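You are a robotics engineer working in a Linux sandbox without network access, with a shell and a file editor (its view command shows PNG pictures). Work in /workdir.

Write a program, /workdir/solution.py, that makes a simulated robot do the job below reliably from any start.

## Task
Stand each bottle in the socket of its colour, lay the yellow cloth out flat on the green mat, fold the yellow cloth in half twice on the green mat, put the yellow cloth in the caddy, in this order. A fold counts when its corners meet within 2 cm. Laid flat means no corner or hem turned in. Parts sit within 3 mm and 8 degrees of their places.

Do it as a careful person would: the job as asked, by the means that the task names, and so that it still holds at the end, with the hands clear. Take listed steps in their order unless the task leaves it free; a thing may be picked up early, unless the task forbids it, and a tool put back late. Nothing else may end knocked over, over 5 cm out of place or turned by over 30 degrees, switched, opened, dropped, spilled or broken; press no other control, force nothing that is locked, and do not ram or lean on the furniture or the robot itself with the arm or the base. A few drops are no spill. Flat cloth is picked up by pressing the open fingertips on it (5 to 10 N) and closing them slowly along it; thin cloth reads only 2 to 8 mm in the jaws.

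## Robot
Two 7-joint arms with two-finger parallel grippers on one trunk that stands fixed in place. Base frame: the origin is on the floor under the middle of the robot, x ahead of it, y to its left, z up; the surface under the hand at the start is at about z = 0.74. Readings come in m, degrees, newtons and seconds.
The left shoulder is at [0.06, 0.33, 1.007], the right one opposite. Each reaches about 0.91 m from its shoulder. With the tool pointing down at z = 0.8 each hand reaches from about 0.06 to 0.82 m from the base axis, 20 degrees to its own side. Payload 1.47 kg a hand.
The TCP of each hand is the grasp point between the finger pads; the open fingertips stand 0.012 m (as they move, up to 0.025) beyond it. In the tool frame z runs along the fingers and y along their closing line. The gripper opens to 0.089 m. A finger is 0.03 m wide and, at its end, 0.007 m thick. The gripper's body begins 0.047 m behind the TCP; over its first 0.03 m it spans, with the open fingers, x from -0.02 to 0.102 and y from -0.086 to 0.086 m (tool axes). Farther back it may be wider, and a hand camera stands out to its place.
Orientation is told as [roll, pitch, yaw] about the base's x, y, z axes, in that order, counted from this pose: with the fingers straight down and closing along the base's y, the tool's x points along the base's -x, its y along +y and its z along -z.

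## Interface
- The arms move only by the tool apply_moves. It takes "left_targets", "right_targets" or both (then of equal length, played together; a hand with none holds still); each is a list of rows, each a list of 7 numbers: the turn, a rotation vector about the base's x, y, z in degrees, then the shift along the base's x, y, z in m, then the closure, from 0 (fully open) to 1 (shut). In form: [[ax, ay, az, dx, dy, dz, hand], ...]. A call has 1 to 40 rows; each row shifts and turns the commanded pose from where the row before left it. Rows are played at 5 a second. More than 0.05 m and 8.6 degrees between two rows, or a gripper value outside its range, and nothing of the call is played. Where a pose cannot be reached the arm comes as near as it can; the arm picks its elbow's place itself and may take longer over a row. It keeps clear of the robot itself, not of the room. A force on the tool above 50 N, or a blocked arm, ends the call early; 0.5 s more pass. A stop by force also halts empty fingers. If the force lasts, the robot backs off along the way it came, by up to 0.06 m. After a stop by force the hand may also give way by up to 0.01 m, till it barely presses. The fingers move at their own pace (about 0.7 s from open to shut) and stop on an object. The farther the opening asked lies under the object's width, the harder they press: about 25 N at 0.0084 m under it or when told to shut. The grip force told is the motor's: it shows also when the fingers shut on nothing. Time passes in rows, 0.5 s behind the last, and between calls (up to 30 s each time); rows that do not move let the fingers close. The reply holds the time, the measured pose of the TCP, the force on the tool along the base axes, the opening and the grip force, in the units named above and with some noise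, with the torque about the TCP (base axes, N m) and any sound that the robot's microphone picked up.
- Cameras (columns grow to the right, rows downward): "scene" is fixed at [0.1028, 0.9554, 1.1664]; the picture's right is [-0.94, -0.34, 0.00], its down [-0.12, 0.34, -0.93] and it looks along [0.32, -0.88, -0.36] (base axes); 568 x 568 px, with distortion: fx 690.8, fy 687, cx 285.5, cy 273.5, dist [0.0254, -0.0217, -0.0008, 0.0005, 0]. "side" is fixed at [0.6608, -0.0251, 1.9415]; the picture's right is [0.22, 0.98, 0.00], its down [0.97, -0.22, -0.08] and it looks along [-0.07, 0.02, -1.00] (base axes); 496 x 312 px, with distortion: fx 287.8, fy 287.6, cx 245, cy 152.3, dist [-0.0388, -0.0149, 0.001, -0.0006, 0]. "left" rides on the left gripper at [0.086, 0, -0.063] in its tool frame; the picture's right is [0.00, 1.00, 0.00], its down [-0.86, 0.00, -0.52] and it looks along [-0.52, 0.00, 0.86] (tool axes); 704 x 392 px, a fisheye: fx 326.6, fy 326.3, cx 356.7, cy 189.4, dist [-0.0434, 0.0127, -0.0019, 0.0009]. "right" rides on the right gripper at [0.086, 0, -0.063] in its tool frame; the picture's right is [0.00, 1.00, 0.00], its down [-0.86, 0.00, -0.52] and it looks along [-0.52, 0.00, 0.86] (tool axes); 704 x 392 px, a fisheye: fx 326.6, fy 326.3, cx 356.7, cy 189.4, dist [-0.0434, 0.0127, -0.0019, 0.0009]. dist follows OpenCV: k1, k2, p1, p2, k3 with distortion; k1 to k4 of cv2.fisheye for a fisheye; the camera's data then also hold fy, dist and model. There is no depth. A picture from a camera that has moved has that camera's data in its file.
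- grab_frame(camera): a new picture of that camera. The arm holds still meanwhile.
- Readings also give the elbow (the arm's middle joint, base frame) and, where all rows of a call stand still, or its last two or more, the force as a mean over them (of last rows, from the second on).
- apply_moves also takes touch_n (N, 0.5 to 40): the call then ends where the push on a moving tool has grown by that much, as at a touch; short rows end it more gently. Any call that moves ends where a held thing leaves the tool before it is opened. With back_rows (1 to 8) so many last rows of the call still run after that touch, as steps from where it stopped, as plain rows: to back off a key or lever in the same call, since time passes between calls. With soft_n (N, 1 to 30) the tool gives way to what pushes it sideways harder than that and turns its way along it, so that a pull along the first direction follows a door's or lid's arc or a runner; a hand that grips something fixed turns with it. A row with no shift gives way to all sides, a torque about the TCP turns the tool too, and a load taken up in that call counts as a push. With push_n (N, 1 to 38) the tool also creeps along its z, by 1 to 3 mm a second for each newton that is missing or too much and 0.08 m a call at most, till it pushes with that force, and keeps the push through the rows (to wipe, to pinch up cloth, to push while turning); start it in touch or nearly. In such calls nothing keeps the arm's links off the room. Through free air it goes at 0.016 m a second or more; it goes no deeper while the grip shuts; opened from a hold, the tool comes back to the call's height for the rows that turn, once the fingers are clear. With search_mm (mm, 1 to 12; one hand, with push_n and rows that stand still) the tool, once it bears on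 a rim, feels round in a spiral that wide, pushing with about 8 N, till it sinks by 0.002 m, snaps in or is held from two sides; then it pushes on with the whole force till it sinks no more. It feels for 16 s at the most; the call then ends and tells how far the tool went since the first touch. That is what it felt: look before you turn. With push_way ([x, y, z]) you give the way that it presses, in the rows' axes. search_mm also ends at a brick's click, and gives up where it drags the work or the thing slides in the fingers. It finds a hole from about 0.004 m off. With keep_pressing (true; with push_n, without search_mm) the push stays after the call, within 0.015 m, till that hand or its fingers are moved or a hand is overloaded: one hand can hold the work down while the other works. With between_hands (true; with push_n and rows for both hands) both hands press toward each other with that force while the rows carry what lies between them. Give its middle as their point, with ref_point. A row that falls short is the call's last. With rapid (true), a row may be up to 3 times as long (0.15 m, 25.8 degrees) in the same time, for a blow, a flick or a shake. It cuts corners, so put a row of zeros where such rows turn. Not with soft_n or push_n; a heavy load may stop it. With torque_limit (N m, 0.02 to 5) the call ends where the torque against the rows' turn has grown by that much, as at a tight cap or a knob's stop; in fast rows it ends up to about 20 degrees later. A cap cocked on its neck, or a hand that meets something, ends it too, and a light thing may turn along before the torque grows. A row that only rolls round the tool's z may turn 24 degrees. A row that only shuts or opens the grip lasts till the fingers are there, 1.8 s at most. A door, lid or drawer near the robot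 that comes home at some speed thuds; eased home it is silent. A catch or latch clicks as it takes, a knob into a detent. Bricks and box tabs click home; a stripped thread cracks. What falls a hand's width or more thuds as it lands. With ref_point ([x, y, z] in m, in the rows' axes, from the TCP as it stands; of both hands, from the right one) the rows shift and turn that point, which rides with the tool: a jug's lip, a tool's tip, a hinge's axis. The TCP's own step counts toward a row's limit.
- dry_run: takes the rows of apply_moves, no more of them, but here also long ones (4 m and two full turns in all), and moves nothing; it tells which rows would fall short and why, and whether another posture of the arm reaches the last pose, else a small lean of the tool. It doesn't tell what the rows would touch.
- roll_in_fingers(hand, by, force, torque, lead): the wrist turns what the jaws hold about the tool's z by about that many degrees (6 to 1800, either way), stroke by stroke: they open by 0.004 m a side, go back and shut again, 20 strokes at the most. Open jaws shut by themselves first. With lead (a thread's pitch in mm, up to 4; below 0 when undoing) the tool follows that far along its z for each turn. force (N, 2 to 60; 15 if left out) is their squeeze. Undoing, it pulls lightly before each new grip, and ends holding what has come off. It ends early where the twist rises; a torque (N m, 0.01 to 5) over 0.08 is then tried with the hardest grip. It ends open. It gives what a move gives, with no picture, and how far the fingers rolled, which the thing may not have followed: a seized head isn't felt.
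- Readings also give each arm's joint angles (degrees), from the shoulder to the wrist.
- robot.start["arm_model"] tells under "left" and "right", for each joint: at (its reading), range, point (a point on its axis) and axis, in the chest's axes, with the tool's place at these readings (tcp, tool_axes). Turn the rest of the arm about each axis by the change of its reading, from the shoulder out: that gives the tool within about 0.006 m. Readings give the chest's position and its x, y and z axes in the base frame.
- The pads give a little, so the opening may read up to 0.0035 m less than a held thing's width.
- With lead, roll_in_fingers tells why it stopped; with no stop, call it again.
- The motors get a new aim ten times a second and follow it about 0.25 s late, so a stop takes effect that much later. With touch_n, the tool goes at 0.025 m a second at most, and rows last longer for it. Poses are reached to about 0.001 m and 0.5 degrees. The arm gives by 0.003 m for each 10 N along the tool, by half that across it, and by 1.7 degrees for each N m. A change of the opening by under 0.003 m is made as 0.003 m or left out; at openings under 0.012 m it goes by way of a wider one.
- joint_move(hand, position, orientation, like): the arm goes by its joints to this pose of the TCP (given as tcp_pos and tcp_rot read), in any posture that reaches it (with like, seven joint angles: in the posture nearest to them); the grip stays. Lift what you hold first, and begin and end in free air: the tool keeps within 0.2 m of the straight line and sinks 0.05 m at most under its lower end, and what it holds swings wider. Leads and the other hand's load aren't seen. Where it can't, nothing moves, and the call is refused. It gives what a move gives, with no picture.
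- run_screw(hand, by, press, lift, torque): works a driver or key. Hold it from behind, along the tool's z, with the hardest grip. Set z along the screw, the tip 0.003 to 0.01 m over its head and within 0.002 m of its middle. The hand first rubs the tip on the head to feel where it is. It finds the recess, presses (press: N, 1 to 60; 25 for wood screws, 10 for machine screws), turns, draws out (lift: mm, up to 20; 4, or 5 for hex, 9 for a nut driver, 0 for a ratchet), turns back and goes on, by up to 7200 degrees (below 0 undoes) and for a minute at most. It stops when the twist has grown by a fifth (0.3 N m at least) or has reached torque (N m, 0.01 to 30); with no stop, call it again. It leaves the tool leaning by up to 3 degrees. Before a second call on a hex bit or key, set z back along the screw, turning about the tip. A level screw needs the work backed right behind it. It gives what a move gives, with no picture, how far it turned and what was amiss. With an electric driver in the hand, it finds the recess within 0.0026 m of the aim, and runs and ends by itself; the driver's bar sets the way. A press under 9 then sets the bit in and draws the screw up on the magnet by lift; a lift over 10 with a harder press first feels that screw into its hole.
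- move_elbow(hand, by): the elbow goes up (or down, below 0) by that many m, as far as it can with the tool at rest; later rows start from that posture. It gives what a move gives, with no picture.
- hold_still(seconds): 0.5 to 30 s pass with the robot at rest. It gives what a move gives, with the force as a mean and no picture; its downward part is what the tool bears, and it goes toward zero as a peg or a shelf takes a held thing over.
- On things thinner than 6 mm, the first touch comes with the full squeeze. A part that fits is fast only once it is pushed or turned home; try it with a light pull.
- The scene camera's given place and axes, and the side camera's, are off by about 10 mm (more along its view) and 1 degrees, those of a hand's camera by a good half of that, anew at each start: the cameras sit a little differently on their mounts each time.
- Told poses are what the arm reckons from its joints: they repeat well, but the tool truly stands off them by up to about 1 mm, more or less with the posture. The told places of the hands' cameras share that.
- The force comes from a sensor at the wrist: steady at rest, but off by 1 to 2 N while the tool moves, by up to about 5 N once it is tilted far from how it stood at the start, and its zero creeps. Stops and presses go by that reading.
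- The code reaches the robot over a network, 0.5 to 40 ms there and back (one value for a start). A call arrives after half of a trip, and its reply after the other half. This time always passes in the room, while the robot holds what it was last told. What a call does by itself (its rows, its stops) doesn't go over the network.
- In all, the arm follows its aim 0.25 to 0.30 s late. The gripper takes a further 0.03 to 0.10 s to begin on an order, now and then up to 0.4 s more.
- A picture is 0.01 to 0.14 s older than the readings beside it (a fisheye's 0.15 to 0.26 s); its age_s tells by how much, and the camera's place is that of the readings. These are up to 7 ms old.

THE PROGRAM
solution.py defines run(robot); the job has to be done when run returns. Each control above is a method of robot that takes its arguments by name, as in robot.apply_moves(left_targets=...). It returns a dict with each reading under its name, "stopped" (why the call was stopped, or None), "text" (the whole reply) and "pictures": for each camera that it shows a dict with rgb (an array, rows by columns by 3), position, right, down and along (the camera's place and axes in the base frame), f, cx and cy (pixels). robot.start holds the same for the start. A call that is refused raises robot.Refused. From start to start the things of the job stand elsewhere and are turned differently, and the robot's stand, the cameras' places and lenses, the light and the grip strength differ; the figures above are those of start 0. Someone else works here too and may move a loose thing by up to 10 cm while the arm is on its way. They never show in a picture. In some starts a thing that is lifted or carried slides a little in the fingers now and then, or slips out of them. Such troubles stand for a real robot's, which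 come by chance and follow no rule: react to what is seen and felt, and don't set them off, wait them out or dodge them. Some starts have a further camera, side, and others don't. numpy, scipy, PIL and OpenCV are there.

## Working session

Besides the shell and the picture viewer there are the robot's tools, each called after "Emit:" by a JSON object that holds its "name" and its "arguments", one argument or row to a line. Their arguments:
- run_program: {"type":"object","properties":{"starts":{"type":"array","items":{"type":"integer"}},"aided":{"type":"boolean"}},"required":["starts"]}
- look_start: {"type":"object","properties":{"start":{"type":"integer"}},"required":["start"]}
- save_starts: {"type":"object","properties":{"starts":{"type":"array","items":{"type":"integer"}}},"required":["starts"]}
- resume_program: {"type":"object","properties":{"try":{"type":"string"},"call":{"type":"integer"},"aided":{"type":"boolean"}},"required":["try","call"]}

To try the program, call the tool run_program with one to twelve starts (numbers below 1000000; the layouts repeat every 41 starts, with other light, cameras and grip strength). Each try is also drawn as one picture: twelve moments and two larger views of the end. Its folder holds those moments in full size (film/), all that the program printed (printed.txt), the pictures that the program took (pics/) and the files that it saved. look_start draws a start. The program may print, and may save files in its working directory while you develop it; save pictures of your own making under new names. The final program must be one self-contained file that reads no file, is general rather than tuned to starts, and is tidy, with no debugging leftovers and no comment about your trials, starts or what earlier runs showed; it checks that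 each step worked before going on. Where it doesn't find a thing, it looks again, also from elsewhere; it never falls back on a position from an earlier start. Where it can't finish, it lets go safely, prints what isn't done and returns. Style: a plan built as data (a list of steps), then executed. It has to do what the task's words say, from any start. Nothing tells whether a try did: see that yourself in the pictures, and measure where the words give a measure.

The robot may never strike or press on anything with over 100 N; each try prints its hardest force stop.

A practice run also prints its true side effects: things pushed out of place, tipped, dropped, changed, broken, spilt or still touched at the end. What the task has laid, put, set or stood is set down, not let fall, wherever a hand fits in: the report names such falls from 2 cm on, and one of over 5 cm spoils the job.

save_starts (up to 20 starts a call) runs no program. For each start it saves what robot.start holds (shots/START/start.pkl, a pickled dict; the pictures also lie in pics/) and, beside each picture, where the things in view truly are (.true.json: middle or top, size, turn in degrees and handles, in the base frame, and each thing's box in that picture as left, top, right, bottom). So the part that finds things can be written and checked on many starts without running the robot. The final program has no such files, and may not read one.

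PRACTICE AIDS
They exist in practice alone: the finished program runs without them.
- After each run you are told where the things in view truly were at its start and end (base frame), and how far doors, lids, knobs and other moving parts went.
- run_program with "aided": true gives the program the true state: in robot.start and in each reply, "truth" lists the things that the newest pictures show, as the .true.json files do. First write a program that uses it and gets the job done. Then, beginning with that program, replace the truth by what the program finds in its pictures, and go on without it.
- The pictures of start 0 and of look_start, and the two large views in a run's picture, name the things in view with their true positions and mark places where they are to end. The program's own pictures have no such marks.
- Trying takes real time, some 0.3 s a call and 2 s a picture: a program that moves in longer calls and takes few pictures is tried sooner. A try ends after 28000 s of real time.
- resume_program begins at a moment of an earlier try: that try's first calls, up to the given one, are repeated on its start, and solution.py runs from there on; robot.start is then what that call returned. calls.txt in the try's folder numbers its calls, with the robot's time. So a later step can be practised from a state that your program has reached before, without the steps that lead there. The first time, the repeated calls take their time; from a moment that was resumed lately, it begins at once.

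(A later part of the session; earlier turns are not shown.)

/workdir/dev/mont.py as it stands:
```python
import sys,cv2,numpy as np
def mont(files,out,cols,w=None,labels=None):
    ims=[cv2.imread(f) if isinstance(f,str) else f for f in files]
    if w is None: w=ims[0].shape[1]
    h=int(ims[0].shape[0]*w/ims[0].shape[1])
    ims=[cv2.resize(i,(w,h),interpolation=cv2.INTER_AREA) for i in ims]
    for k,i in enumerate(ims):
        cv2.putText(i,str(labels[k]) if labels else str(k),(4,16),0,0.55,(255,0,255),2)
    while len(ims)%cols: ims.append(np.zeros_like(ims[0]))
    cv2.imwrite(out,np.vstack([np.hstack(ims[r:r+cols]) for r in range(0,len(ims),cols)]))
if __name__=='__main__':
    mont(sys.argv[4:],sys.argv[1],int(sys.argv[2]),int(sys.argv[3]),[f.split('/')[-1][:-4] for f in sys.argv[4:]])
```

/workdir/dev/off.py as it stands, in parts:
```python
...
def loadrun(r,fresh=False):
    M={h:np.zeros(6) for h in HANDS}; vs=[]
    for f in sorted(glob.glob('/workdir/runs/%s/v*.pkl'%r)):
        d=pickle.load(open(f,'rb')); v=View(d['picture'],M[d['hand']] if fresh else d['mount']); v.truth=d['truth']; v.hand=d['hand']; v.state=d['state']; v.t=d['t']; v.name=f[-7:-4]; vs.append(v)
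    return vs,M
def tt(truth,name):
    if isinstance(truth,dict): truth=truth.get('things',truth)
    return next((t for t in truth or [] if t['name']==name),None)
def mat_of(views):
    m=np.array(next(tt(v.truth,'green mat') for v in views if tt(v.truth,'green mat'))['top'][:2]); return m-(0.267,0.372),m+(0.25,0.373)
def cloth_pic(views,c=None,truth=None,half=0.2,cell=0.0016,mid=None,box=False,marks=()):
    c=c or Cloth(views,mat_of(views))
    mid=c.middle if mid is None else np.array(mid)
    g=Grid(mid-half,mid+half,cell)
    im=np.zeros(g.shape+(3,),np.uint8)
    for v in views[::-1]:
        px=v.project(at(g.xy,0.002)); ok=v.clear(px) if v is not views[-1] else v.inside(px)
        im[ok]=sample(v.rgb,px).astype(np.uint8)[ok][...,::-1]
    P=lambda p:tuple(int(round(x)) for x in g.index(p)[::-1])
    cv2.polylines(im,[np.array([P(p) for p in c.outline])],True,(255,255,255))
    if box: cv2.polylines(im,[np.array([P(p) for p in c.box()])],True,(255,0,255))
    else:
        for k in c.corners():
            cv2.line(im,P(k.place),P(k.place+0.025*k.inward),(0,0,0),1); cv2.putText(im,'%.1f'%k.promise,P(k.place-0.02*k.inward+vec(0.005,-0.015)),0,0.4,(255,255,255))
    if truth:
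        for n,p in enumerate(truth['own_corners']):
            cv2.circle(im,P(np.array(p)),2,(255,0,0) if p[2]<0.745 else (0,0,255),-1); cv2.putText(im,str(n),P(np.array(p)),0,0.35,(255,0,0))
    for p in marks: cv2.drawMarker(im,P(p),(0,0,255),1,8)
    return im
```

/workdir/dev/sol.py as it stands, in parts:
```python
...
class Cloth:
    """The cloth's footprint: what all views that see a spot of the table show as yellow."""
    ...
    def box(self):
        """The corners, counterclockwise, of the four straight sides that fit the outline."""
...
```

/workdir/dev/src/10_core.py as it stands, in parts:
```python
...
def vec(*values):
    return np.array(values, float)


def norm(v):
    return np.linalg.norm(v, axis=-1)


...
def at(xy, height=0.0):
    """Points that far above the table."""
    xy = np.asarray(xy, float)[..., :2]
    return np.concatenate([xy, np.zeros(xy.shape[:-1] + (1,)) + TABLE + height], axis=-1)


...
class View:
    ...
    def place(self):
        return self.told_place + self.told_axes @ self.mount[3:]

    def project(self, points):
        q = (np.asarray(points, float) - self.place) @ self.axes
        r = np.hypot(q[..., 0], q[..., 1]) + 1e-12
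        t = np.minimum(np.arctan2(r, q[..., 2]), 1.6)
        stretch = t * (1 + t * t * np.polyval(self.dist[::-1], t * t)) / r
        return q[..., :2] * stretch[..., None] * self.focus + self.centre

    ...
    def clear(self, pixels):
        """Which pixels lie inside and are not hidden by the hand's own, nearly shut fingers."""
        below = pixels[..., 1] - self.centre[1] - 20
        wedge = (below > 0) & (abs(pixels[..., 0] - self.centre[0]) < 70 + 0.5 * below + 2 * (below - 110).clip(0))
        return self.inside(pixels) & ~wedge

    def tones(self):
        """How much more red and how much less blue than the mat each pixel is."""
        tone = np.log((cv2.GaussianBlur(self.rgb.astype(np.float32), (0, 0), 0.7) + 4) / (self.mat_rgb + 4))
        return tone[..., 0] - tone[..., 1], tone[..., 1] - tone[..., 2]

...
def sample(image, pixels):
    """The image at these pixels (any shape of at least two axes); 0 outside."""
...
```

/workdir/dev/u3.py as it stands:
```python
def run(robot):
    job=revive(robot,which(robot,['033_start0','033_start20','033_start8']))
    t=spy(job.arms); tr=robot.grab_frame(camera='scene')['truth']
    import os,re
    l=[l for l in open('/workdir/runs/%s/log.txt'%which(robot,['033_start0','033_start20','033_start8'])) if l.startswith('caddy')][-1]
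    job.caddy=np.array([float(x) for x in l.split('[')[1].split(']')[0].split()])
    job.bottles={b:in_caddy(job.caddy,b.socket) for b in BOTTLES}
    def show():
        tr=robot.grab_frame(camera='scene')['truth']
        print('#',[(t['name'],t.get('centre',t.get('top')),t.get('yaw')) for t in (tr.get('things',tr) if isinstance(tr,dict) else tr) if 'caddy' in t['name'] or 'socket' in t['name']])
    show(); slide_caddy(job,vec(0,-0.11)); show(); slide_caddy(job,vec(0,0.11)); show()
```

Emit:
{"name": "run_program", "arguments": {
  "starts": [1,2,3,9,19,34],
  "aided": true
}}

```text
start 1: the program ran to its end; ended at 87 s after 40 calls; force stops 0; side effects: none; picture: runs/036_start1/film.png
truly, at the start (base frame, m): bike wash bottle middle [0.368, -0.117, 0.803], turned -110.0 degrees; wet lube bottle middle [0.36, -0.039, 0.799], turned -97.0 degrees; chain cleaner bottle middle [0.37, 0.035, 0.798], turned -84.0 degrees; dry lube bottle middle [0.472, 0.037, 0.799], turned -70.0 degrees; frame polish bottle middle [0.465, -0.035, 0.794], turned -70.0 degrees; tyre sealant bottle middle [0.474, -0.115, 0.801], turned -70.0 degrees; yellow cloth middle [0.503, 0.299, 0.76], its own corners [[0.525, 0.154, 0.741], [0.514, 0.3, 0.741], [0.388, 0.401, 0.741], [0.598, 0.312, 0.741]], 30% lying open; green mat top [0.56, 0.125, 0.74], turned -90.0 degrees; caddy top [0.425, -0.041, 0.744], turned -90.0 degrees; folded red jersey middle [0.455, -0.375, 0.771], turned -89.0 degrees; care caddy middle [0.46, -0.075, 0.755], turned -90.0 degrees; folded red jersey middle [0.465, -0.37, 0.75], turned -91.0 degrees
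truly, at the end (base frame, m): bike wash bottle middle [0.368, -0.117, 0.803], turned -110.0 degrees; wet lube bottle middle [0.36, -0.039, 0.799], turned -97.0 degrees; chain cleaner bottle middle [0.37, 0.035, 0.798], turned -84.0 degrees; dry lube bottle middle [0.472, 0.037, 0.799], turned -70.0 degrees; frame polish bottle middle [0.465, -0.035, 0.794], turned -70.0 degrees; tyre sealant bottle middle [0.474, -0.115, 0.801], turned -70.0 degrees; yellow cloth middle [0.466, 0.322, 0.741], its own corners [[0.317, 0.49, 0.741], [0.305, 0.178, 0.742], [0.612, 0.163, 0.751], [0.602, 0.442, 0.768]], 98% lying open; green mat top [0.56, 0.125, 0.74], turned -90.0 degrees; caddy top [0.425, -0.041, 0.744], turned -90.0 degrees; new bearing middle [0.588, 0.613, 0.762], turned -90.0 degrees; care caddy middle [0.46, -0.075, 0.755], turned -90.0 degrees; scrap tin middle [0.675, 0.575, 0.754], turned -90.0 degrees
# look 10 area 0.29 0.3
# grasp [(3, 0.004), (2, 0.001)] [(57, 0), (-103, 28)] {'left': 270.0, 'right': -90.0} 2.8 cpu 0.0
# span 0.25 0.0029 0.0024 [0.0, -1.0, -0.5] [-0.6, 1.5, 0.0]
# look 14 area 1.01 0.98
# real 172

start 2: the program ran to its end; ended at 124 s after 54 calls; force stops 0; side effects: none; picture: runs/036_start2/film.png
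truly, at the start (base frame, m): bike wash bottle middle [0.368, -0.117, 0.803], turned -110.0 degrees; wet lube bottle middle [0.36, -0.039, 0.799], turned -97.0 degrees; chain cleaner bottle middle [0.37, 0.035, 0.798], turned -84.0 degrees; dry lube bottle middle [0.472, 0.037, 0.799], turned -70.0 degrees; frame polish bottle middle [0.465, -0.035, 0.794], turned -70.0 degrees; tyre sealant bottle middle [0.474, -0.115, 0.801], turned -70.0 degrees; yellow cloth middle [0.505, 0.372, 0.762], its own corners [[0.549, 0.255, 0.742], [0.553, 0.376, 0.746], [0.393, 0.468, 0.741], [0.58, 0.37, 0.749]], 27% lying open; green mat top [0.56, 0.125, 0.74], turned -90.0 degrees; caddy top [0.425, -0.041, 0.744], turned -90.0 degrees; care caddy middle [0.46, -0.075, 0.755], turned -90.0 degrees; folded red jersey middle [0.455, -0.375, 0.771], turned -89.0 degrees; folded red jersey middle [0.465, -0.37, 0.75], turned -91.0 degrees
truly, at the end (base frame, m): bike wash bottle middle [0.368, -0.117, 0.803], turned -110.0 degrees; wet lube bottle middle [0.36, -0.039, 0.799], turned -97.0 degrees; chain cleaner bottle middle [0.37, 0.035, 0.798], turned -84.0 degrees; dry lube bottle middle [0.472, 0.037, 0.799], turned -70.0 degrees; frame polish bottle middle [0.465, -0.035, 0.794], turned -70.0 degrees; tyre sealant bottle middle [0.474, -0.115, 0.801], turned -70.0 degrees; yellow cloth middle [0.463, 0.311, 0.741], its own corners [[0.622, 0.157, 0.741], [0.602, 0.45, 0.761], [0.305, 0.469, 0.744], [0.306, 0.156, 0.741]], 98% lying open; green mat top [0.56, 0.125, 0.74], turned -90.0 degrees; caddy top [0.425, -0.041, 0.744], turned -90.0 degrees; new bearing middle [0.588, 0.613, 0.762], turned -90.0 degrees; care caddy middle [0.46, -0.075, 0.755], turned -90.0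 degrees; scrap tin middle [0.675, 0.575, 0.754], turned -90.0 degrees
# look 10 area 0.28 0.27
# grasp [(2, 0.015), (0, 0.009)] [(55, 0), (28, 16)] {'left': 90.0, 'right': -90.0} 0.5 cpu 0.0
# span 0.367 0.0024 0.0024 [0.2, -2.0, -0.1] [-0.5, 2.8, -0.8]
# look 12 area 0.49 0.49
# grasp [(1, 0.002), (0, 0.005)] [(79, 0), (8, 0)] {'left': 90.0, 'right': -90.0} 5.0 cpu 0.0
# span 0.268 0.0024 0.002 [0.1, -1.3, -0.1] [-0.7, 2.6, -0.6]
# look 14 area 1.01 0.98
# real 245

start 3: the program ran to its end; ended at 96 s after 51 calls; force stops 0; side effects: none; picture: runs/036_start3/film.png
truly, at the start (base frame, m): bike wash bottle middle [0.318, -0.117, 0.803], turned -110.0 degrees; wet lube bottle middle [0.31, -0.039, 0.799], turned -97.0 degrees; chain cleaner bottle middle [0.32, 0.035, 0.798], turned -84.0 degrees; dry lube bottle middle [0.422, 0.037, 0.799], turned -70.0 degrees; frame polish bottle middle [0.415, -0.035, 0.794], turned -70.0 degrees; tyre sealant bottle middle [0.424, -0.115, 0.801], turned -70.0 degrees; yellow cloth middle [0.466, 0.319, 0.761], its own corners [[0.502, 0.197, 0.743], [0.498, 0.316, 0.741], [0.348, 0.429, 0.741], [0.551, 0.316, 0.746]], 30% lying open; green mat top [0.51, 0.125, 0.74], turned -90.0 degrees; caddy top [0.375, -0.041, 0.744], turned -90.0 degrees; folded red jersey middle [0.405, -0.375, 0.771], turned -89.0 degrees; care caddy middle [0.41, -0.075, 0.755], turned -90.0 degrees; folded red jersey middle [0.415, -0.37, 0.75], turned -91.0 degrees; red junior jersey middle [0.723, 0.35, 0.772], its own corners (two of the hem, then the upper outer ends) [[0.644, 0.345, 0.741], [0.716, 0.353, 0.741], [0.772, 0.251, 0.741], [0.668, 0.426, 0.741]], the middle of its top edge [0.807, 0.327, 0.745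], 21% lying open
truly, at the end (base frame, m): bike wash bottle middle [0.318, -0.117, 0.803], turned -110.0 degrees; wet lube bottle middle [0.31, -0.039, 0.799], turned -97.0 degrees; chain cleaner bottle middle [0.32, 0.035, 0.798], turned -84.0 degrees; dry lube bottle middle [0.422, 0.037, 0.799], turned -70.0 degrees; frame polish bottle middle [0.415, -0.035, 0.794], turned -70.0 degrees; tyre sealant bottle middle [0.424, -0.115, 0.801], turned -70.0 degrees; yellow cloth middle [0.413, 0.303, 0.741], its own corners [[0.26, 0.139, 0.743], [0.257, 0.453, 0.741], [0.567, 0.46, 0.749], [0.568, 0.163, 0.741]], 98% lying open; green mat top [0.51, 0.125, 0.74], turned -90.0 degrees; caddy top [0.375, -0.041, 0.744], turned -90.0 degrees; new bearing middle [0.538, 0.613, 0.762], turned -90.0 degrees; care caddy middle [0.41, -0.075, 0.755], turned -90.0 degrees; scrap tin middle [0.625, 0.575, 0.754], turned -90.0 degrees
# look 10 area 0.30 0.3
# grasp [(2, 0.005), (3, 0.001)] [(259, 0), (-134, 28)] {'left': 90.0, 'right': -90.0} 5.2 cpu 0.0
# trouble stopped in row 2 (right hand): the arm was blocked (forearm on something outside); the commanded pose is now the measured one
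# look 12 area 0.31 0.31
# grasp [(2, 0.002), (3, 0.003)] [(256, 0), (-131, 32)] {'left': 90.0, 'right': -90.0} 4.0 cpu 0.0
# span 0.243 0.002 0.0024 [0.1, -0.9, 0.1] [0.2, 1.5, -0.3]
# look 16 area 1.02 0.98
# real 187

start 9: the program ran to its end; ended at 122 s after 56 calls; force stops 0; side effects: none; picture: runs/036_start9/film.png
truly, at the start (base frame, m): bike wash bottle middle [0.368, -0.117, 0.803], turned -110.0 degrees; wet lube bottle middle [0.36, -0.039, 0.799], turned -97.0 degrees; chain cleaner bottle middle [0.37, 0.035, 0.798], turned -84.0 degrees; dry lube bottle middle [0.472, 0.037, 0.799], turned -70.0 degrees; frame polish bottle middle [0.465, -0.035, 0.794], turned -70.0 degrees; tyre sealant bottle middle [0.474, -0.115, 0.801], turned -70.0 degrees; yellow cloth middle [0.53, 0.347, 0.764], its own corners [[0.528, 0.196, 0.748], [0.522, 0.344, 0.741], [0.491, 0.457, 0.745], [0.565, 0.316, 0.769]], 19% lying open; green mat top [0.56, 0.125, 0.74], turned -90.0 degrees; caddy top [0.425, -0.041, 0.744], turned -90.0 degrees; folded red jersey middle [0.455, -0.375, 0.771], turned -89.0 degrees; care caddy middle [0.46, -0.075, 0.755], turned -90.0 degrees; folded red jersey middle [0.465, -0.371, 0.75], turned -91.0 degrees
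truly, at the end (base frame, m): bike wash bottle middle [0.368, -0.117, 0.803], turned -110.0 degrees; wet lube bottle middle [0.36, -0.039, 0.799], turned -97.0 degrees; chain cleaner bottle middle [0.37, 0.035, 0.798], turned -84.0 degrees; dry lube bottle middle [0.472, 0.037, 0.799], turned -70.0 degrees; frame polish bottle middle [0.465, -0.035, 0.794], turned -70.0 degrees; tyre sealant bottle middle [0.474, -0.115, 0.801], turned -70.0 degrees; yellow cloth middle [0.462, 0.313, 0.741], its own corners [[0.611, 0.177, 0.741], [0.303, 0.164, 0.749], [0.311, 0.478, 0.741], [0.611, 0.45, 0.741]], 97% lying open; green mat top [0.56, 0.125, 0.74], turned -90.0 degrees; caddy top [0.425, -0.041, 0.744], turned -90.0 degrees; new bearing middle [0.588, 0.613, 0.762], turned -90.0 degrees; care caddy middle [0.46, -0.075, 0.755], turned -90.0 degrees; scrap tin middle [0.675, 0.575, 0.754], turned -90.0 degrees
# look 10 area 0.18 0.19
# grasp [(3, 0.061), (0, 0.004)] [(263, 0), (-168, 4)] {'left': 270.0, 'right': -90.0} 1.0 cpu 0.0
# span 0.272 0.0041 0.0029 [-1.3, -1.1, 1.5] [-0.4, 1.5, -0.3]
# look 12 area 0.91 0.88
# grasp [(3, 0.003), (0, 0.006)] [(125, 0), (-145, 16)] {'left': 90.0, 'right': -90.0} 6.5 cpu 0.1
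# span 0.243 0.0032 0.0023 [-1.4, -2.7, 1.5] [0.0, 3.2, -0.7]
# look 16 area 1.01 0.97
# real 251

start 19: the program ran to its end; ended at 81 s after 40 calls; force stops 0; side effects: none; picture: runs/036_start19/film.png
truly, at the start (base frame, m): bike wash bottle middle [0.318, -0.217, 0.803], turned -110.0 degrees; wet lube bottle middle [0.31, -0.139, 0.799], turned -97.0 degrees; chain cleaner bottle middle [0.32, -0.065, 0.798], turned -84.0 degrees; dry lube bottle middle [0.422, -0.063, 0.799], turned -70.0 degrees; frame polish bottle middle [0.415, -0.135, 0.794], turned -70.0 degrees; tyre sealant bottle middle [0.424, -0.215, 0.801], turned -70.0 degrees; yellow cloth middle [0.449, 0.246, 0.758], its own corners [[0.466, 0.093, 0.743], [0.447, 0.229, 0.741], [0.354, 0.35, 0.741], [0.551, 0.264, 0.741]], 31% lying open; green mat top [0.51, 0.025, 0.74], turned -90.0 degrees; caddy top [0.375, -0.141, 0.744], turned -90.0 degrees; folded red jersey middle [0.405, -0.475, 0.771], turned -89.0 degrees; folded red jersey middle [0.415, -0.471, 0.75], turned -91.0 degrees; care caddy middle [0.41, -0.175, 0.755], turned -90.0 degrees; red junior jersey middle [0.723, 0.249, 0.772], its own corners (two of the hem, then the upper outer ends) [[0.644, 0.245, 0.741], [0.716, 0.253, 0.741], [0.772, 0.151, 0.741], [0.668, 0.326, 0.741]], the middle of its top edge [0.807, 0.227, 0.745], 21% lying open
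truly, at the end (base frame, m): bike wash bottle middle [0.318, -0.217, 0.803], turned -110.0 degrees; wet lube bottle middle [0.31, -0.139, 0.799], turned -97.0 degrees; chain cleaner bottle middle [0.32, -0.065, 0.798], turned -84.0 degrees; dry lube bottle middle [0.422, -0.063, 0.799], turned -70.0 degrees; frame polish bottle middle [0.415, -0.135, 0.794], turned -70.0 degrees; tyre sealant bottle middle [0.424, -0.215, 0.801], turned -70.0 degrees; yellow cloth middle [0.416, 0.216, 0.741], its own corners [[0.263, 0.051, 0.742], [0.256, 0.362, 0.747], [0.568, 0.376, 0.743], [0.568, 0.078, 0.742]], 98% lying open; green mat top [0.51, 0.025, 0.74], turned -90.0 degrees; caddy top [0.375, -0.141, 0.744], turned -90.0 degrees; new bearing middle [0.538, 0.513, 0.762], turned -90.0 degrees; care caddy middle [0.41, -0.175, 0.755], turned -90.0 degrees; scrap tin middle [0.625, 0.475, 0.754], turned -90.0 degrees
# look 10 area 0.31 0.31
# grasp [(2, 0.02), (3, 0.002)] [(232, 0), (-122, 16)] {'left': 90.0, 'right': -90.0} 1.4 cpu 0.0
# span 0.218 0.0021 0.0021 [0.2, -0.7, -0.7] [0.0, 0.3, -0.2]
# look 14 area 1.01 0.98
# real 157

start 34: the program ran to its end; ended at 79 s after 40 calls; force stops 0; side effects: none; picture: runs/036_start34/film.png
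truly, at the start (base frame, m): bike wash bottle middle [0.418, -0.217, 0.803], turned -110.0 degrees; wet lube bottle middle [0.41, -0.139, 0.799], turned -97.0 degrees; chain cleaner bottle middle [0.42, -0.065, 0.798], turned -84.0 degrees; dry lube bottle middle [0.522, -0.063, 0.799], turned -70.0 degrees; frame polish bottle middle [0.515, -0.135, 0.794], turned -70.0 degrees; tyre sealant bottle middle [0.524, -0.215, 0.801], turned -70.0 degrees; yellow cloth middle [0.558, 0.262, 0.763], its own corners [[0.592, 0.138, 0.741], [0.581, 0.264, 0.741], [0.445, 0.378, 0.745], [0.622, 0.255, 0.748]], 25% lying open; green mat top [0.61, 0.025, 0.74], turned -90.0 degrees; caddy top [0.475, -0.141, 0.744], turned -90.0 degrees; folded red jersey middle [0.505, -0.474, 0.771], turned -89.0 degrees; folded red jersey middle [0.515, -0.47, 0.75], turned -91.0 degrees; care caddy middle [0.51, -0.175, 0.755], turned -90.0 degrees
truly, at the end (base frame, m): bike wash bottle middle [0.418, -0.217, 0.803], turned -110.0 degrees; wet lube bottle middle [0.41, -0.139, 0.799], turned -97.0 degrees; chain cleaner bottle middle [0.42, -0.065, 0.798], turned -84.0 degrees; dry lube bottle middle [0.522, -0.063, 0.799], turned -70.0 degrees; frame polish bottle middle [0.515, -0.135, 0.794], turned -70.0 degrees; tyre sealant bottle middle [0.524, -0.215, 0.801], turned -70.0 degrees; yellow cloth middle [0.52, 0.201, 0.741], its own corners [[0.372, 0.032, 0.743], [0.36, 0.346, 0.741], [0.666, 0.363, 0.741], [0.681, 0.065, 0.748]], 97% lying open; green mat top [0.61, 0.025, 0.74], turned -90.0 degrees; caddy top [0.475, -0.141, 0.744], turned -90.0 degrees; new bearing middle [0.638, 0.513, 0.762], turned -90.0 degrees; care caddy middle [0.51, -0.175, 0.755], turned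 -90.0 degrees; scrap tin middle [0.725, 0.475, 0.754], turned -90.0 degrees
# look 10 area 0.24 0.25
# grasp [(2, 0.006), (3, 0.001)] [(240, 0), (-145, 32)] {'left': 90.0, 'right': -90.0} 1.9 cpu 0.1
# span 0.262 0.0019 0.0017 [-0.1, -1.8, -0.1] [0.0, 0.9, 0.1]
# look 14 area 1.01 0.97
# real 154
```

```bash
cd /workdir/dev; cat > b7.py <<'P'
from off import *
import os
ims=[]
for r in sorted(glob.glob('/workdir/runs/%s_*'%sys.argv[1])):
    vs,M=loadrun(r.split('/')[-1])
    for l in open(r+'/log.txt'):
        if l.startswith('# look'):
            n=int(l.split()[2]); vv=vs[n-2:n]
            if n==10 and len(sys.argv)>2: continue
            c=Cloth(vv,mat_of(vs)); im=cloth_pic(vv,c,truth=tt(vv[0].truth,'yellow cloth'),box=c.area>0.09,half=0.21,cell=0.0012)
            cv2.putText(im,r.split('start')[1]+':%d'%n,(30,16),0,0.5,(0,255,255)); ims.append(im)
mont(ims,'m1.png',4)
P
python3 b7.py 036 x; grep -B6 -A3 trouble ../runs/036_start3/log.txt | cut -c1-250
```

```text
# grasp [(2, 0.005), (3, 0.001)] [(259, 0), (-134, 28)] {'left': 90.0, 'right': -90.0} 5.2 cpu 0.0
   . tuck right [42.0, 28.0, 32.0, 72.0, -36.0, 78.0, 76.0] [21.0, 59.0, 97.0, 68.0, -86.0, 107.0, 89.0] bulge -0.164 t43.0 r2 
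   . n15 t46.8 r4 l[0.3655, 0.4221, 0.7541] y259 l[0.0, 0.0] F[0.0, 0.2, 0.1] g45.2 b0.23 r[0.5449, 0.3323, 0.7607] y-134 l[20.0, 20.0] F[0.0, 0.2, -1.0] g45.2 b-0.15 
   . n3 t47.9 r4 l[0.3661, 0.4222, 0.7433] y259 l[0.0, 0.0] F[-0.4, 0.6, 0.3] g45.2 b0.24 r[0.5437, 0.3324, 0.7508] y-134 l[20.0, 20.0] F[0.1, 0.1, -0.6] g45.2 b-0.15  the right forearm leant on something, up to 5 N
   . n3 t49.8 r5 l[0.3691, 0.4234, 0.7387] y259 l[0.0, -0.0] F[-1.2, 0.7, 8.1] g46.8 b0.25 r[0.5484, 0.333, 0.7505] y-134 l[20.0, 21.0] F[0.3, 0.5, -0.7] g45.2 b-0.15  the right forearm leant on something, up to 49 N
   . n9 t50.8 r3 l[0.3707, 0.4233, 0.7401] y259 l[1.0, -0.0] F[-0.5, -0.2, 3.2] g36.4 b0.25 r[0.5496, 0.3332, 0.7519] y-134 l[20.0, 21.0] F[0.3, 0.2, -0.4] g37.2 b-0.15  the right forearm leant on something, up to 58 N stopped in row 2 (right hand): 
# trouble stopped in row 2 (right hand): the arm was blocked (forearm on something outside); the commanded pose is now the measured one
   . n1 t52.0 r3 l[0.3718, 0.4238, 0.7408] y259 l[1.0, -0.0] F[-0.4, -0.6, 5.0] g29.6 b0.25 r[0.5497, 0.3334, 0.752] y-134 l[20.0, 21.0] F[0.4, 0.2, -0.1] g30.4 b-0.15  the right forearm leant on something, up to 8 N
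   . n5 t53.6 r5 l[0.3701, 0.4234, 0.9387] y259 l[1.0, -0.0] F[-0.6, 0.2, 0.0] g29.6 b0.15  the right forearm leant on something, up to 10 N
   . n5 t55.4 r3 r[0.5493, 0.3329, 0.9392] y-134 l[22.0, 23.0] F[0.1, 0.4, -0.8] g30.4 b-0.14  the right forearm leant on something, up to 9 N
```

View /workdir/dev/m1.png

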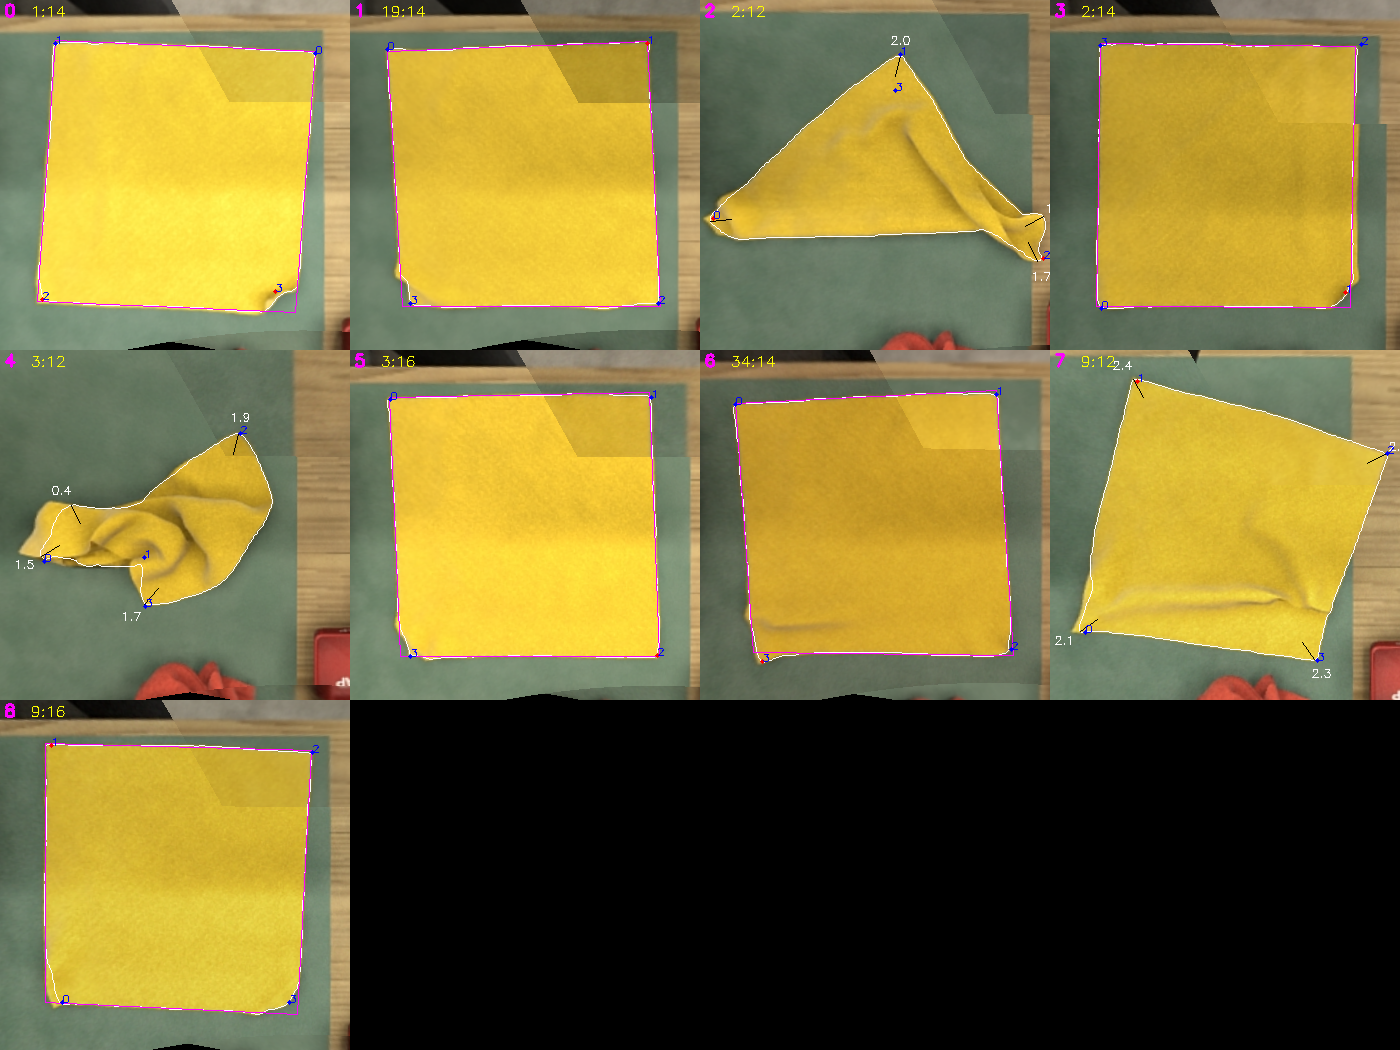

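View /workdir/runs/036_start3/film.png

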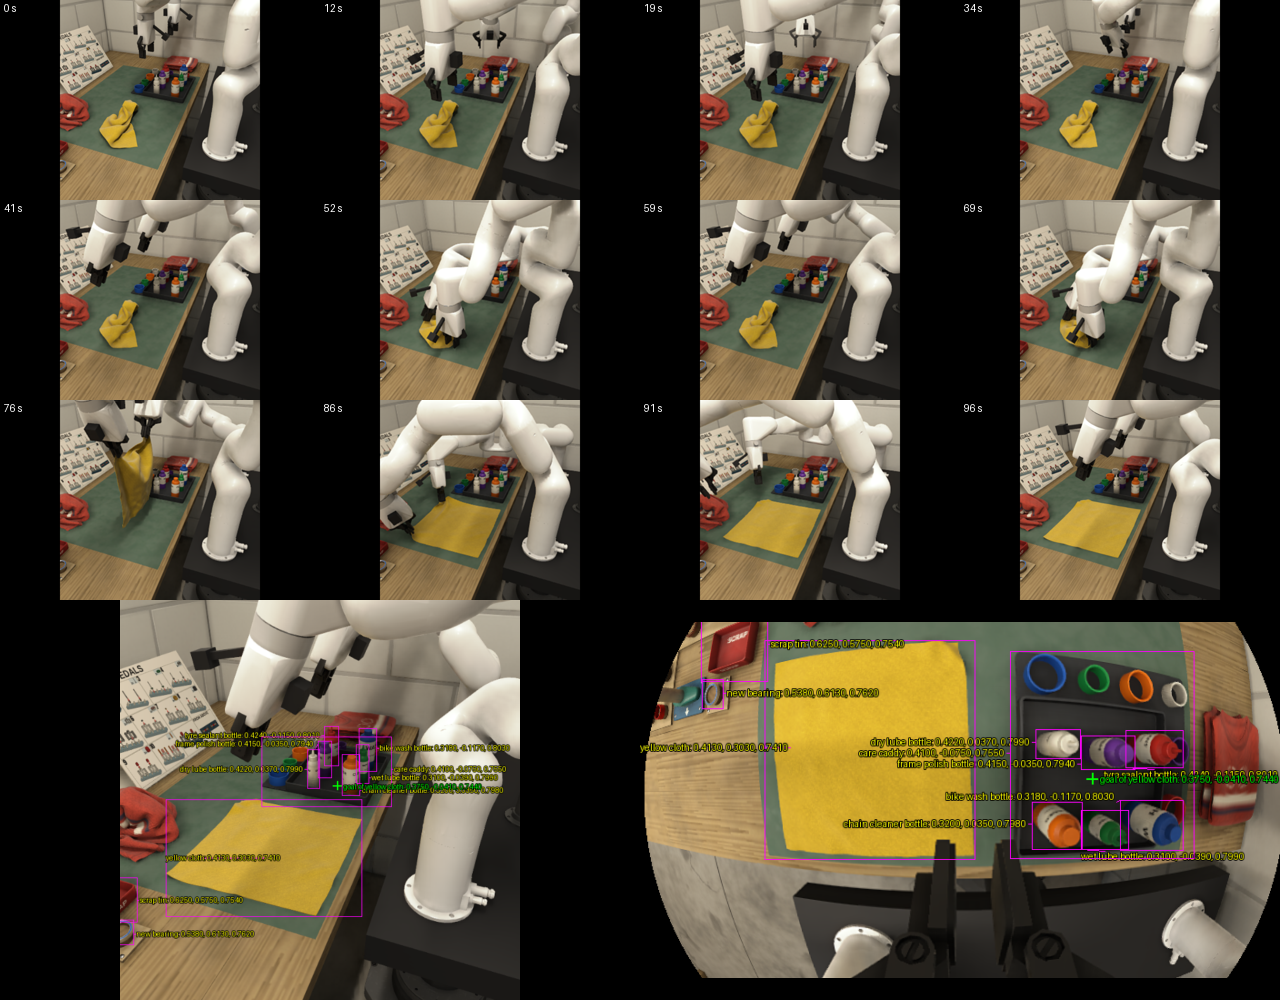

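```bash
cd /workdir/dev; cat > b8.py <<'P'
from off import *
for r in sorted(glob.glob('/workdir/runs/%s_*'%sys.argv[1])):
    vs,M=loadrun(r.split('/')[-1])
    print(r[-9:],[l for l in open(r+'/log.txt') if l.startswith('caddy')][-1].replace('array','')[:190])
    t=np.array(tt(vs[-1].truth,'yellow cloth')['own_corners'])[:,:2]
    for v in vs[-2:]:
        c=Cloth([v],mat_of(vs)); b=c.box()
        b=b[np.argsort(b[:,0])][:2]; b=b[np.argsort(b[:,1])]
        print('   ',v.hand,[(1000*(p-t[np.argmin(norm(t-p))])).round(1).tolist() for p in b],(1000*norm(c.box()-np.roll(c.box(),1,0))).round(), v.place.round(2))
P
python3 b8.py 036; grep -B4 "look 14" ../runs/036_start2/log.txt | cut -c1-330
```

```text
36_start1 caddy [ 0.4256 -0.0407  0.1229] 2865 {'left': ([-0.0049, -0.0019, -0.0044, -0.0014,  0.0001,  0.0063]), 'right': ([-0.0047, -0.0073,  0.0043, -0.0055,  0.0038, -0.0046])}

    left [[-6.9, 0.3], [6.6, -2.8]] [310. 318. 313. 308.] [0.47 0.47 1.15]
    right [[2.3, 4.6], [-4.6, 0.1]] [308. 308. 313. 317.] [0.46 0.18 1.16]
6_start19 caddy [ 0.3746 -0.1411 -0.0729] 2447 {'left': ([ 0.0004, -0.0089, -0.0031, -0.0006, -0.0005,  0.0079]), 'right': ([-0.0134, -0.0044,  0.0007,  0.0008,  0.0011, -0.0074])}

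    left [[-0.4, -0.3], [2.8, -1.6]] [314. 310. 309. 313.] [0.42 0.37 1.15]
    right [[9.2, 2.8], [-5.4, 1.2]] [321. 310. 299. 312.] [0.42 0.07 1.16]
36_start2 caddy [ 0.4237 -0.0417 -0.2381] 2828 {'left': ([-0.0027, -0.0005,  0.0076, -0.0009, -0.0013,  0.0028]), 'right': ([-0.005 ,  0.0059, -0.0053, -0.002 , -0.0001, -0.0027])}

    left [[-6.3, 0.6], [12.2, -6.4]] [306. 319. 315. 303.] [0.49 0.46 1.15]
    right [[14.4, 1.3], [-4.2, -6.1]] [306. 300. 310. 319.] [0.49 0.16 1.16]
36_start3 caddy [ 0.3743 -0.0417 -0.0938] 2715 {'left': ([ 0.0036, -0.    ,  0.0032, -0.0037, -0.0018,  0.0048]), 'right': ([-0.004 ,  0.0086, -0.0014, -0.0044,  0.0002,  0.0043])}

    left [[-5.0, -1.0], [1.9, -3.6]] [310. 311. 314. 314.] [0.42 0.45 1.15]
    right [[7.0, 1.4], [-8.3, -2.3]] [319. 311. 303. 312.] [0.42 0.16 1.15]
6_start34 caddy [ 0.4753 -0.1416 -0.1956] 2425 {'left': ([-0.0056, -0.0074,  0.0092,  0.0012,  0.0011, -0.0041]), 'right': ([ 0.007 , -0.0061,  0.0005, -0.0026,  0.0061, -0.0134])}

    left [[-3.1, 1.1], [2.3, -3.6]] [312. 309. 301. 317.] [0.52 0.35 1.16]
    right [[9.5, 3.9], [-7.3, -1.2]] [322. 310. 288. 315.] [0.52 0.05 1.17]
36_start9 caddy [ 0.4253 -0.0412 -0.1788] 2965 {'left': ([ 0.0047,  0.011 , -0.    , -0.0012, -0.0016,  0.0055]), 'right': ([-0.006 ,  0.0036,  0.0015,  0.0039,  0.0047, -0.0037])}

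    left [[-5.1, -6.8], [4.2, -5.7]] [316. 314. 306. 310.] [0.47 0.46 1.15]
    right [[0.6, -3.7], [-3.9, -2.7]] [315. 307. 306. 319.] [0.46 0.16 1.16]
   . n5 t119.4 r2 l[0.6185, 0.47, 0.8372] y135 l[-15.0, -15.0] F[0.3, -0.2, -0.1] g18.4 b0.27 r[0.6174, 0.1508, 0.836] y-135 l[-7.0, 22.0] F[-0.9, 1.4, 0.1] g18.0 b-0.28 
   . n3 t120.5 r1 l[0.6184, 0.4703, 0.9404] y135 l[-15.0, -15.0] F[0.2, 0.1, -0.2] g18.4 b0.29 
   . n3 t121.8 r1 r[0.6184, 0.1493, 0.9405] y-135 l[-4.0, 25.0] F[-0.3, 0.7, 0.5] g18.0 b-0.29 
   . n10 t124.3 r1 l[0.4446, 0.4611, 1.0395] y180 l[22.0, -0.0] F[0.1, -0.1, 0.2] g15.2 b0.32 r[0.4442, 0.1627, 1.0403] y-180 l[22.0, 0.0] F[-1.4, 0.8, -2.1] g14.8 b-0.26 
# look 14 area 1.01 0.98
```

```bash
cd /workdir/dev; cat > b9.py <<'P'
from off import *
def edge(v,p,d):
    s=np.arange(-0.012,0.0121,0.0005); px=v.project(at(p+s[:,None]*d))
    if not v.clear(px).all(): return np.nan
    red,ye=v.tn; r=sample(red,px[None])[0]; y=sample(ye,px[None])[0]
    if abs(r[:6]).max()>0.08 or r[-6:].min()<0.25 or y.max()>0.3: return np.nan
    g=sample(v.rgb[...,0],px[None])[0]; g=(g-g[:8].mean())/(g[-8:].mean()-g[:8].mean())
    return 1000*s[np.argmax(g>0.5)]
for r in sorted(glob.glob('/workdir/runs/%s_*'%sys.argv[1])):
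    vs,M=loadrun(r.split('/')[-1]); m=mat_of(vs); n,l=m[0][0]-0.003,m[1][1]+0.002
    print(r[-9:])
    for v in vs[:2]+vs[8:10]+vs[-2:]:
        v.mount=[u for u in vs[8:] if u.hand==v.hand][0].mount
        v.tn=v.tones()
        print('   ',v.name,v.hand[0],'left',np.round([edge(v,vec(n+x,l),vec(0,1)) for x in (0.03,0.1,0.2,0.3)],1),'near',np.round([edge(v,vec(n,l-y),vec(-1,0)) for y in (0.03,0.15,0.3,0.4)],1))
P
python3 b9.py 036 | head -40
```

```text
36_start1
    001 l left [nan 2.5 2.5 2.5] near [nan nan nan nan]
    002 r left [1.  0.  0.5 2. ] near [2.5 1.  2.5 nan]
    009 l left [nan nan 1.5 1.5] near [nan nan  0. -1.]
    010 r left [2.5 2.5 2.5 3. ] near [ 3. nan nan nan]
    013 l left [nan nan 1.  1.5] near [nan nan nan -1.]
    014 r left [nan nan 1.5 2. ] near [ 2.  1. nan nan]
6_start19
    001 l left [nan nan nan  0.] near [nan nan nan nan]
    002 r left [-1. nan nan -1.] near [-0.5 -1.   nan  nan]
    009 l left [ nan  nan -1.  -0.5] near [nan  0.  1. -1.]
    010 r left [-1.  -1.5  nan -0.5] near [ 0. nan nan nan]
    013 l left [ nan  0.  -0.5  0. ] near [ nan  nan  0.5 -1. ]
    014 r left [0.  0.  0.5 1. ] near [0.5 0.  nan nan]
36_start2
    001 l left [ nan  nan  nan -0.5] near [nan nan nan nan]
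    002 r left [nan nan nan nan] near [-1.5  0.   2.   nan]
    009 l left [ nan  nan  nan -0.5] near [nan 0.5 3.  1.5]
    010 r left [-3.5 -3.5  nan -4. ] near [-1.5  nan  nan  nan]
    013 l left [ nan  nan  0.  -0.5] near [nan nan nan  1.]
    014 r left [nan nan nan nan] near [-3.5 -2.   nan  nan]
36_start3
    001 l left [nan 0.5 0.5 1. ] near [nan nan nan nan]
    002 r left [ nan  nan  nan -1.5] near [-0.5  0.   1.5  nan]
    009 l left [ nan  nan -0.5  0. ] near [nan nan 2.  0.5]
    010 r left [-2.5 -2.5 -2.  -1.5] near [ 0. nan nan nan]
    015 l left [ nan -0.5 -0.5 -0.5] near [nan nan  1.  0.]
    016 r left [-2.5 -3.  -3.  -2.5] near [0.5 nan nan nan]
6_start34
    001 l left [nan 0.5 nan 0. ] near [nan nan nan nan]
    002 r left [ 3.  2. nan  2.] near [0.5 0.  0.5 nan]
    009 l left [ nan  nan -0.5 -0.5] near [ nan -0.5  1.  -1. ]
    010 r left [1.5 1.  nan 1. ] near [0.5 nan nan nan]
    013 l left [nan 0.5 0.  0. ] near [ nan  nan  0.5 -1.5]
    014 r left [0.5 0.5 0.5 0. ] near [-1.  -0.5  nan  nan]
36_start9
    001 l left [nan 0.5 0.  0. ] near [nan nan nan nan]
    002 r left [-1. -1. nan nan] near [-0.5 -1.   1.   nan]
    009 l left [ nan  nan -0.5 -0.5] near [ nan  nan  1.5 -0.5]
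    010 r left [0.5 0.5 0.5 0.5] near [ 0. nan nan nan]
```

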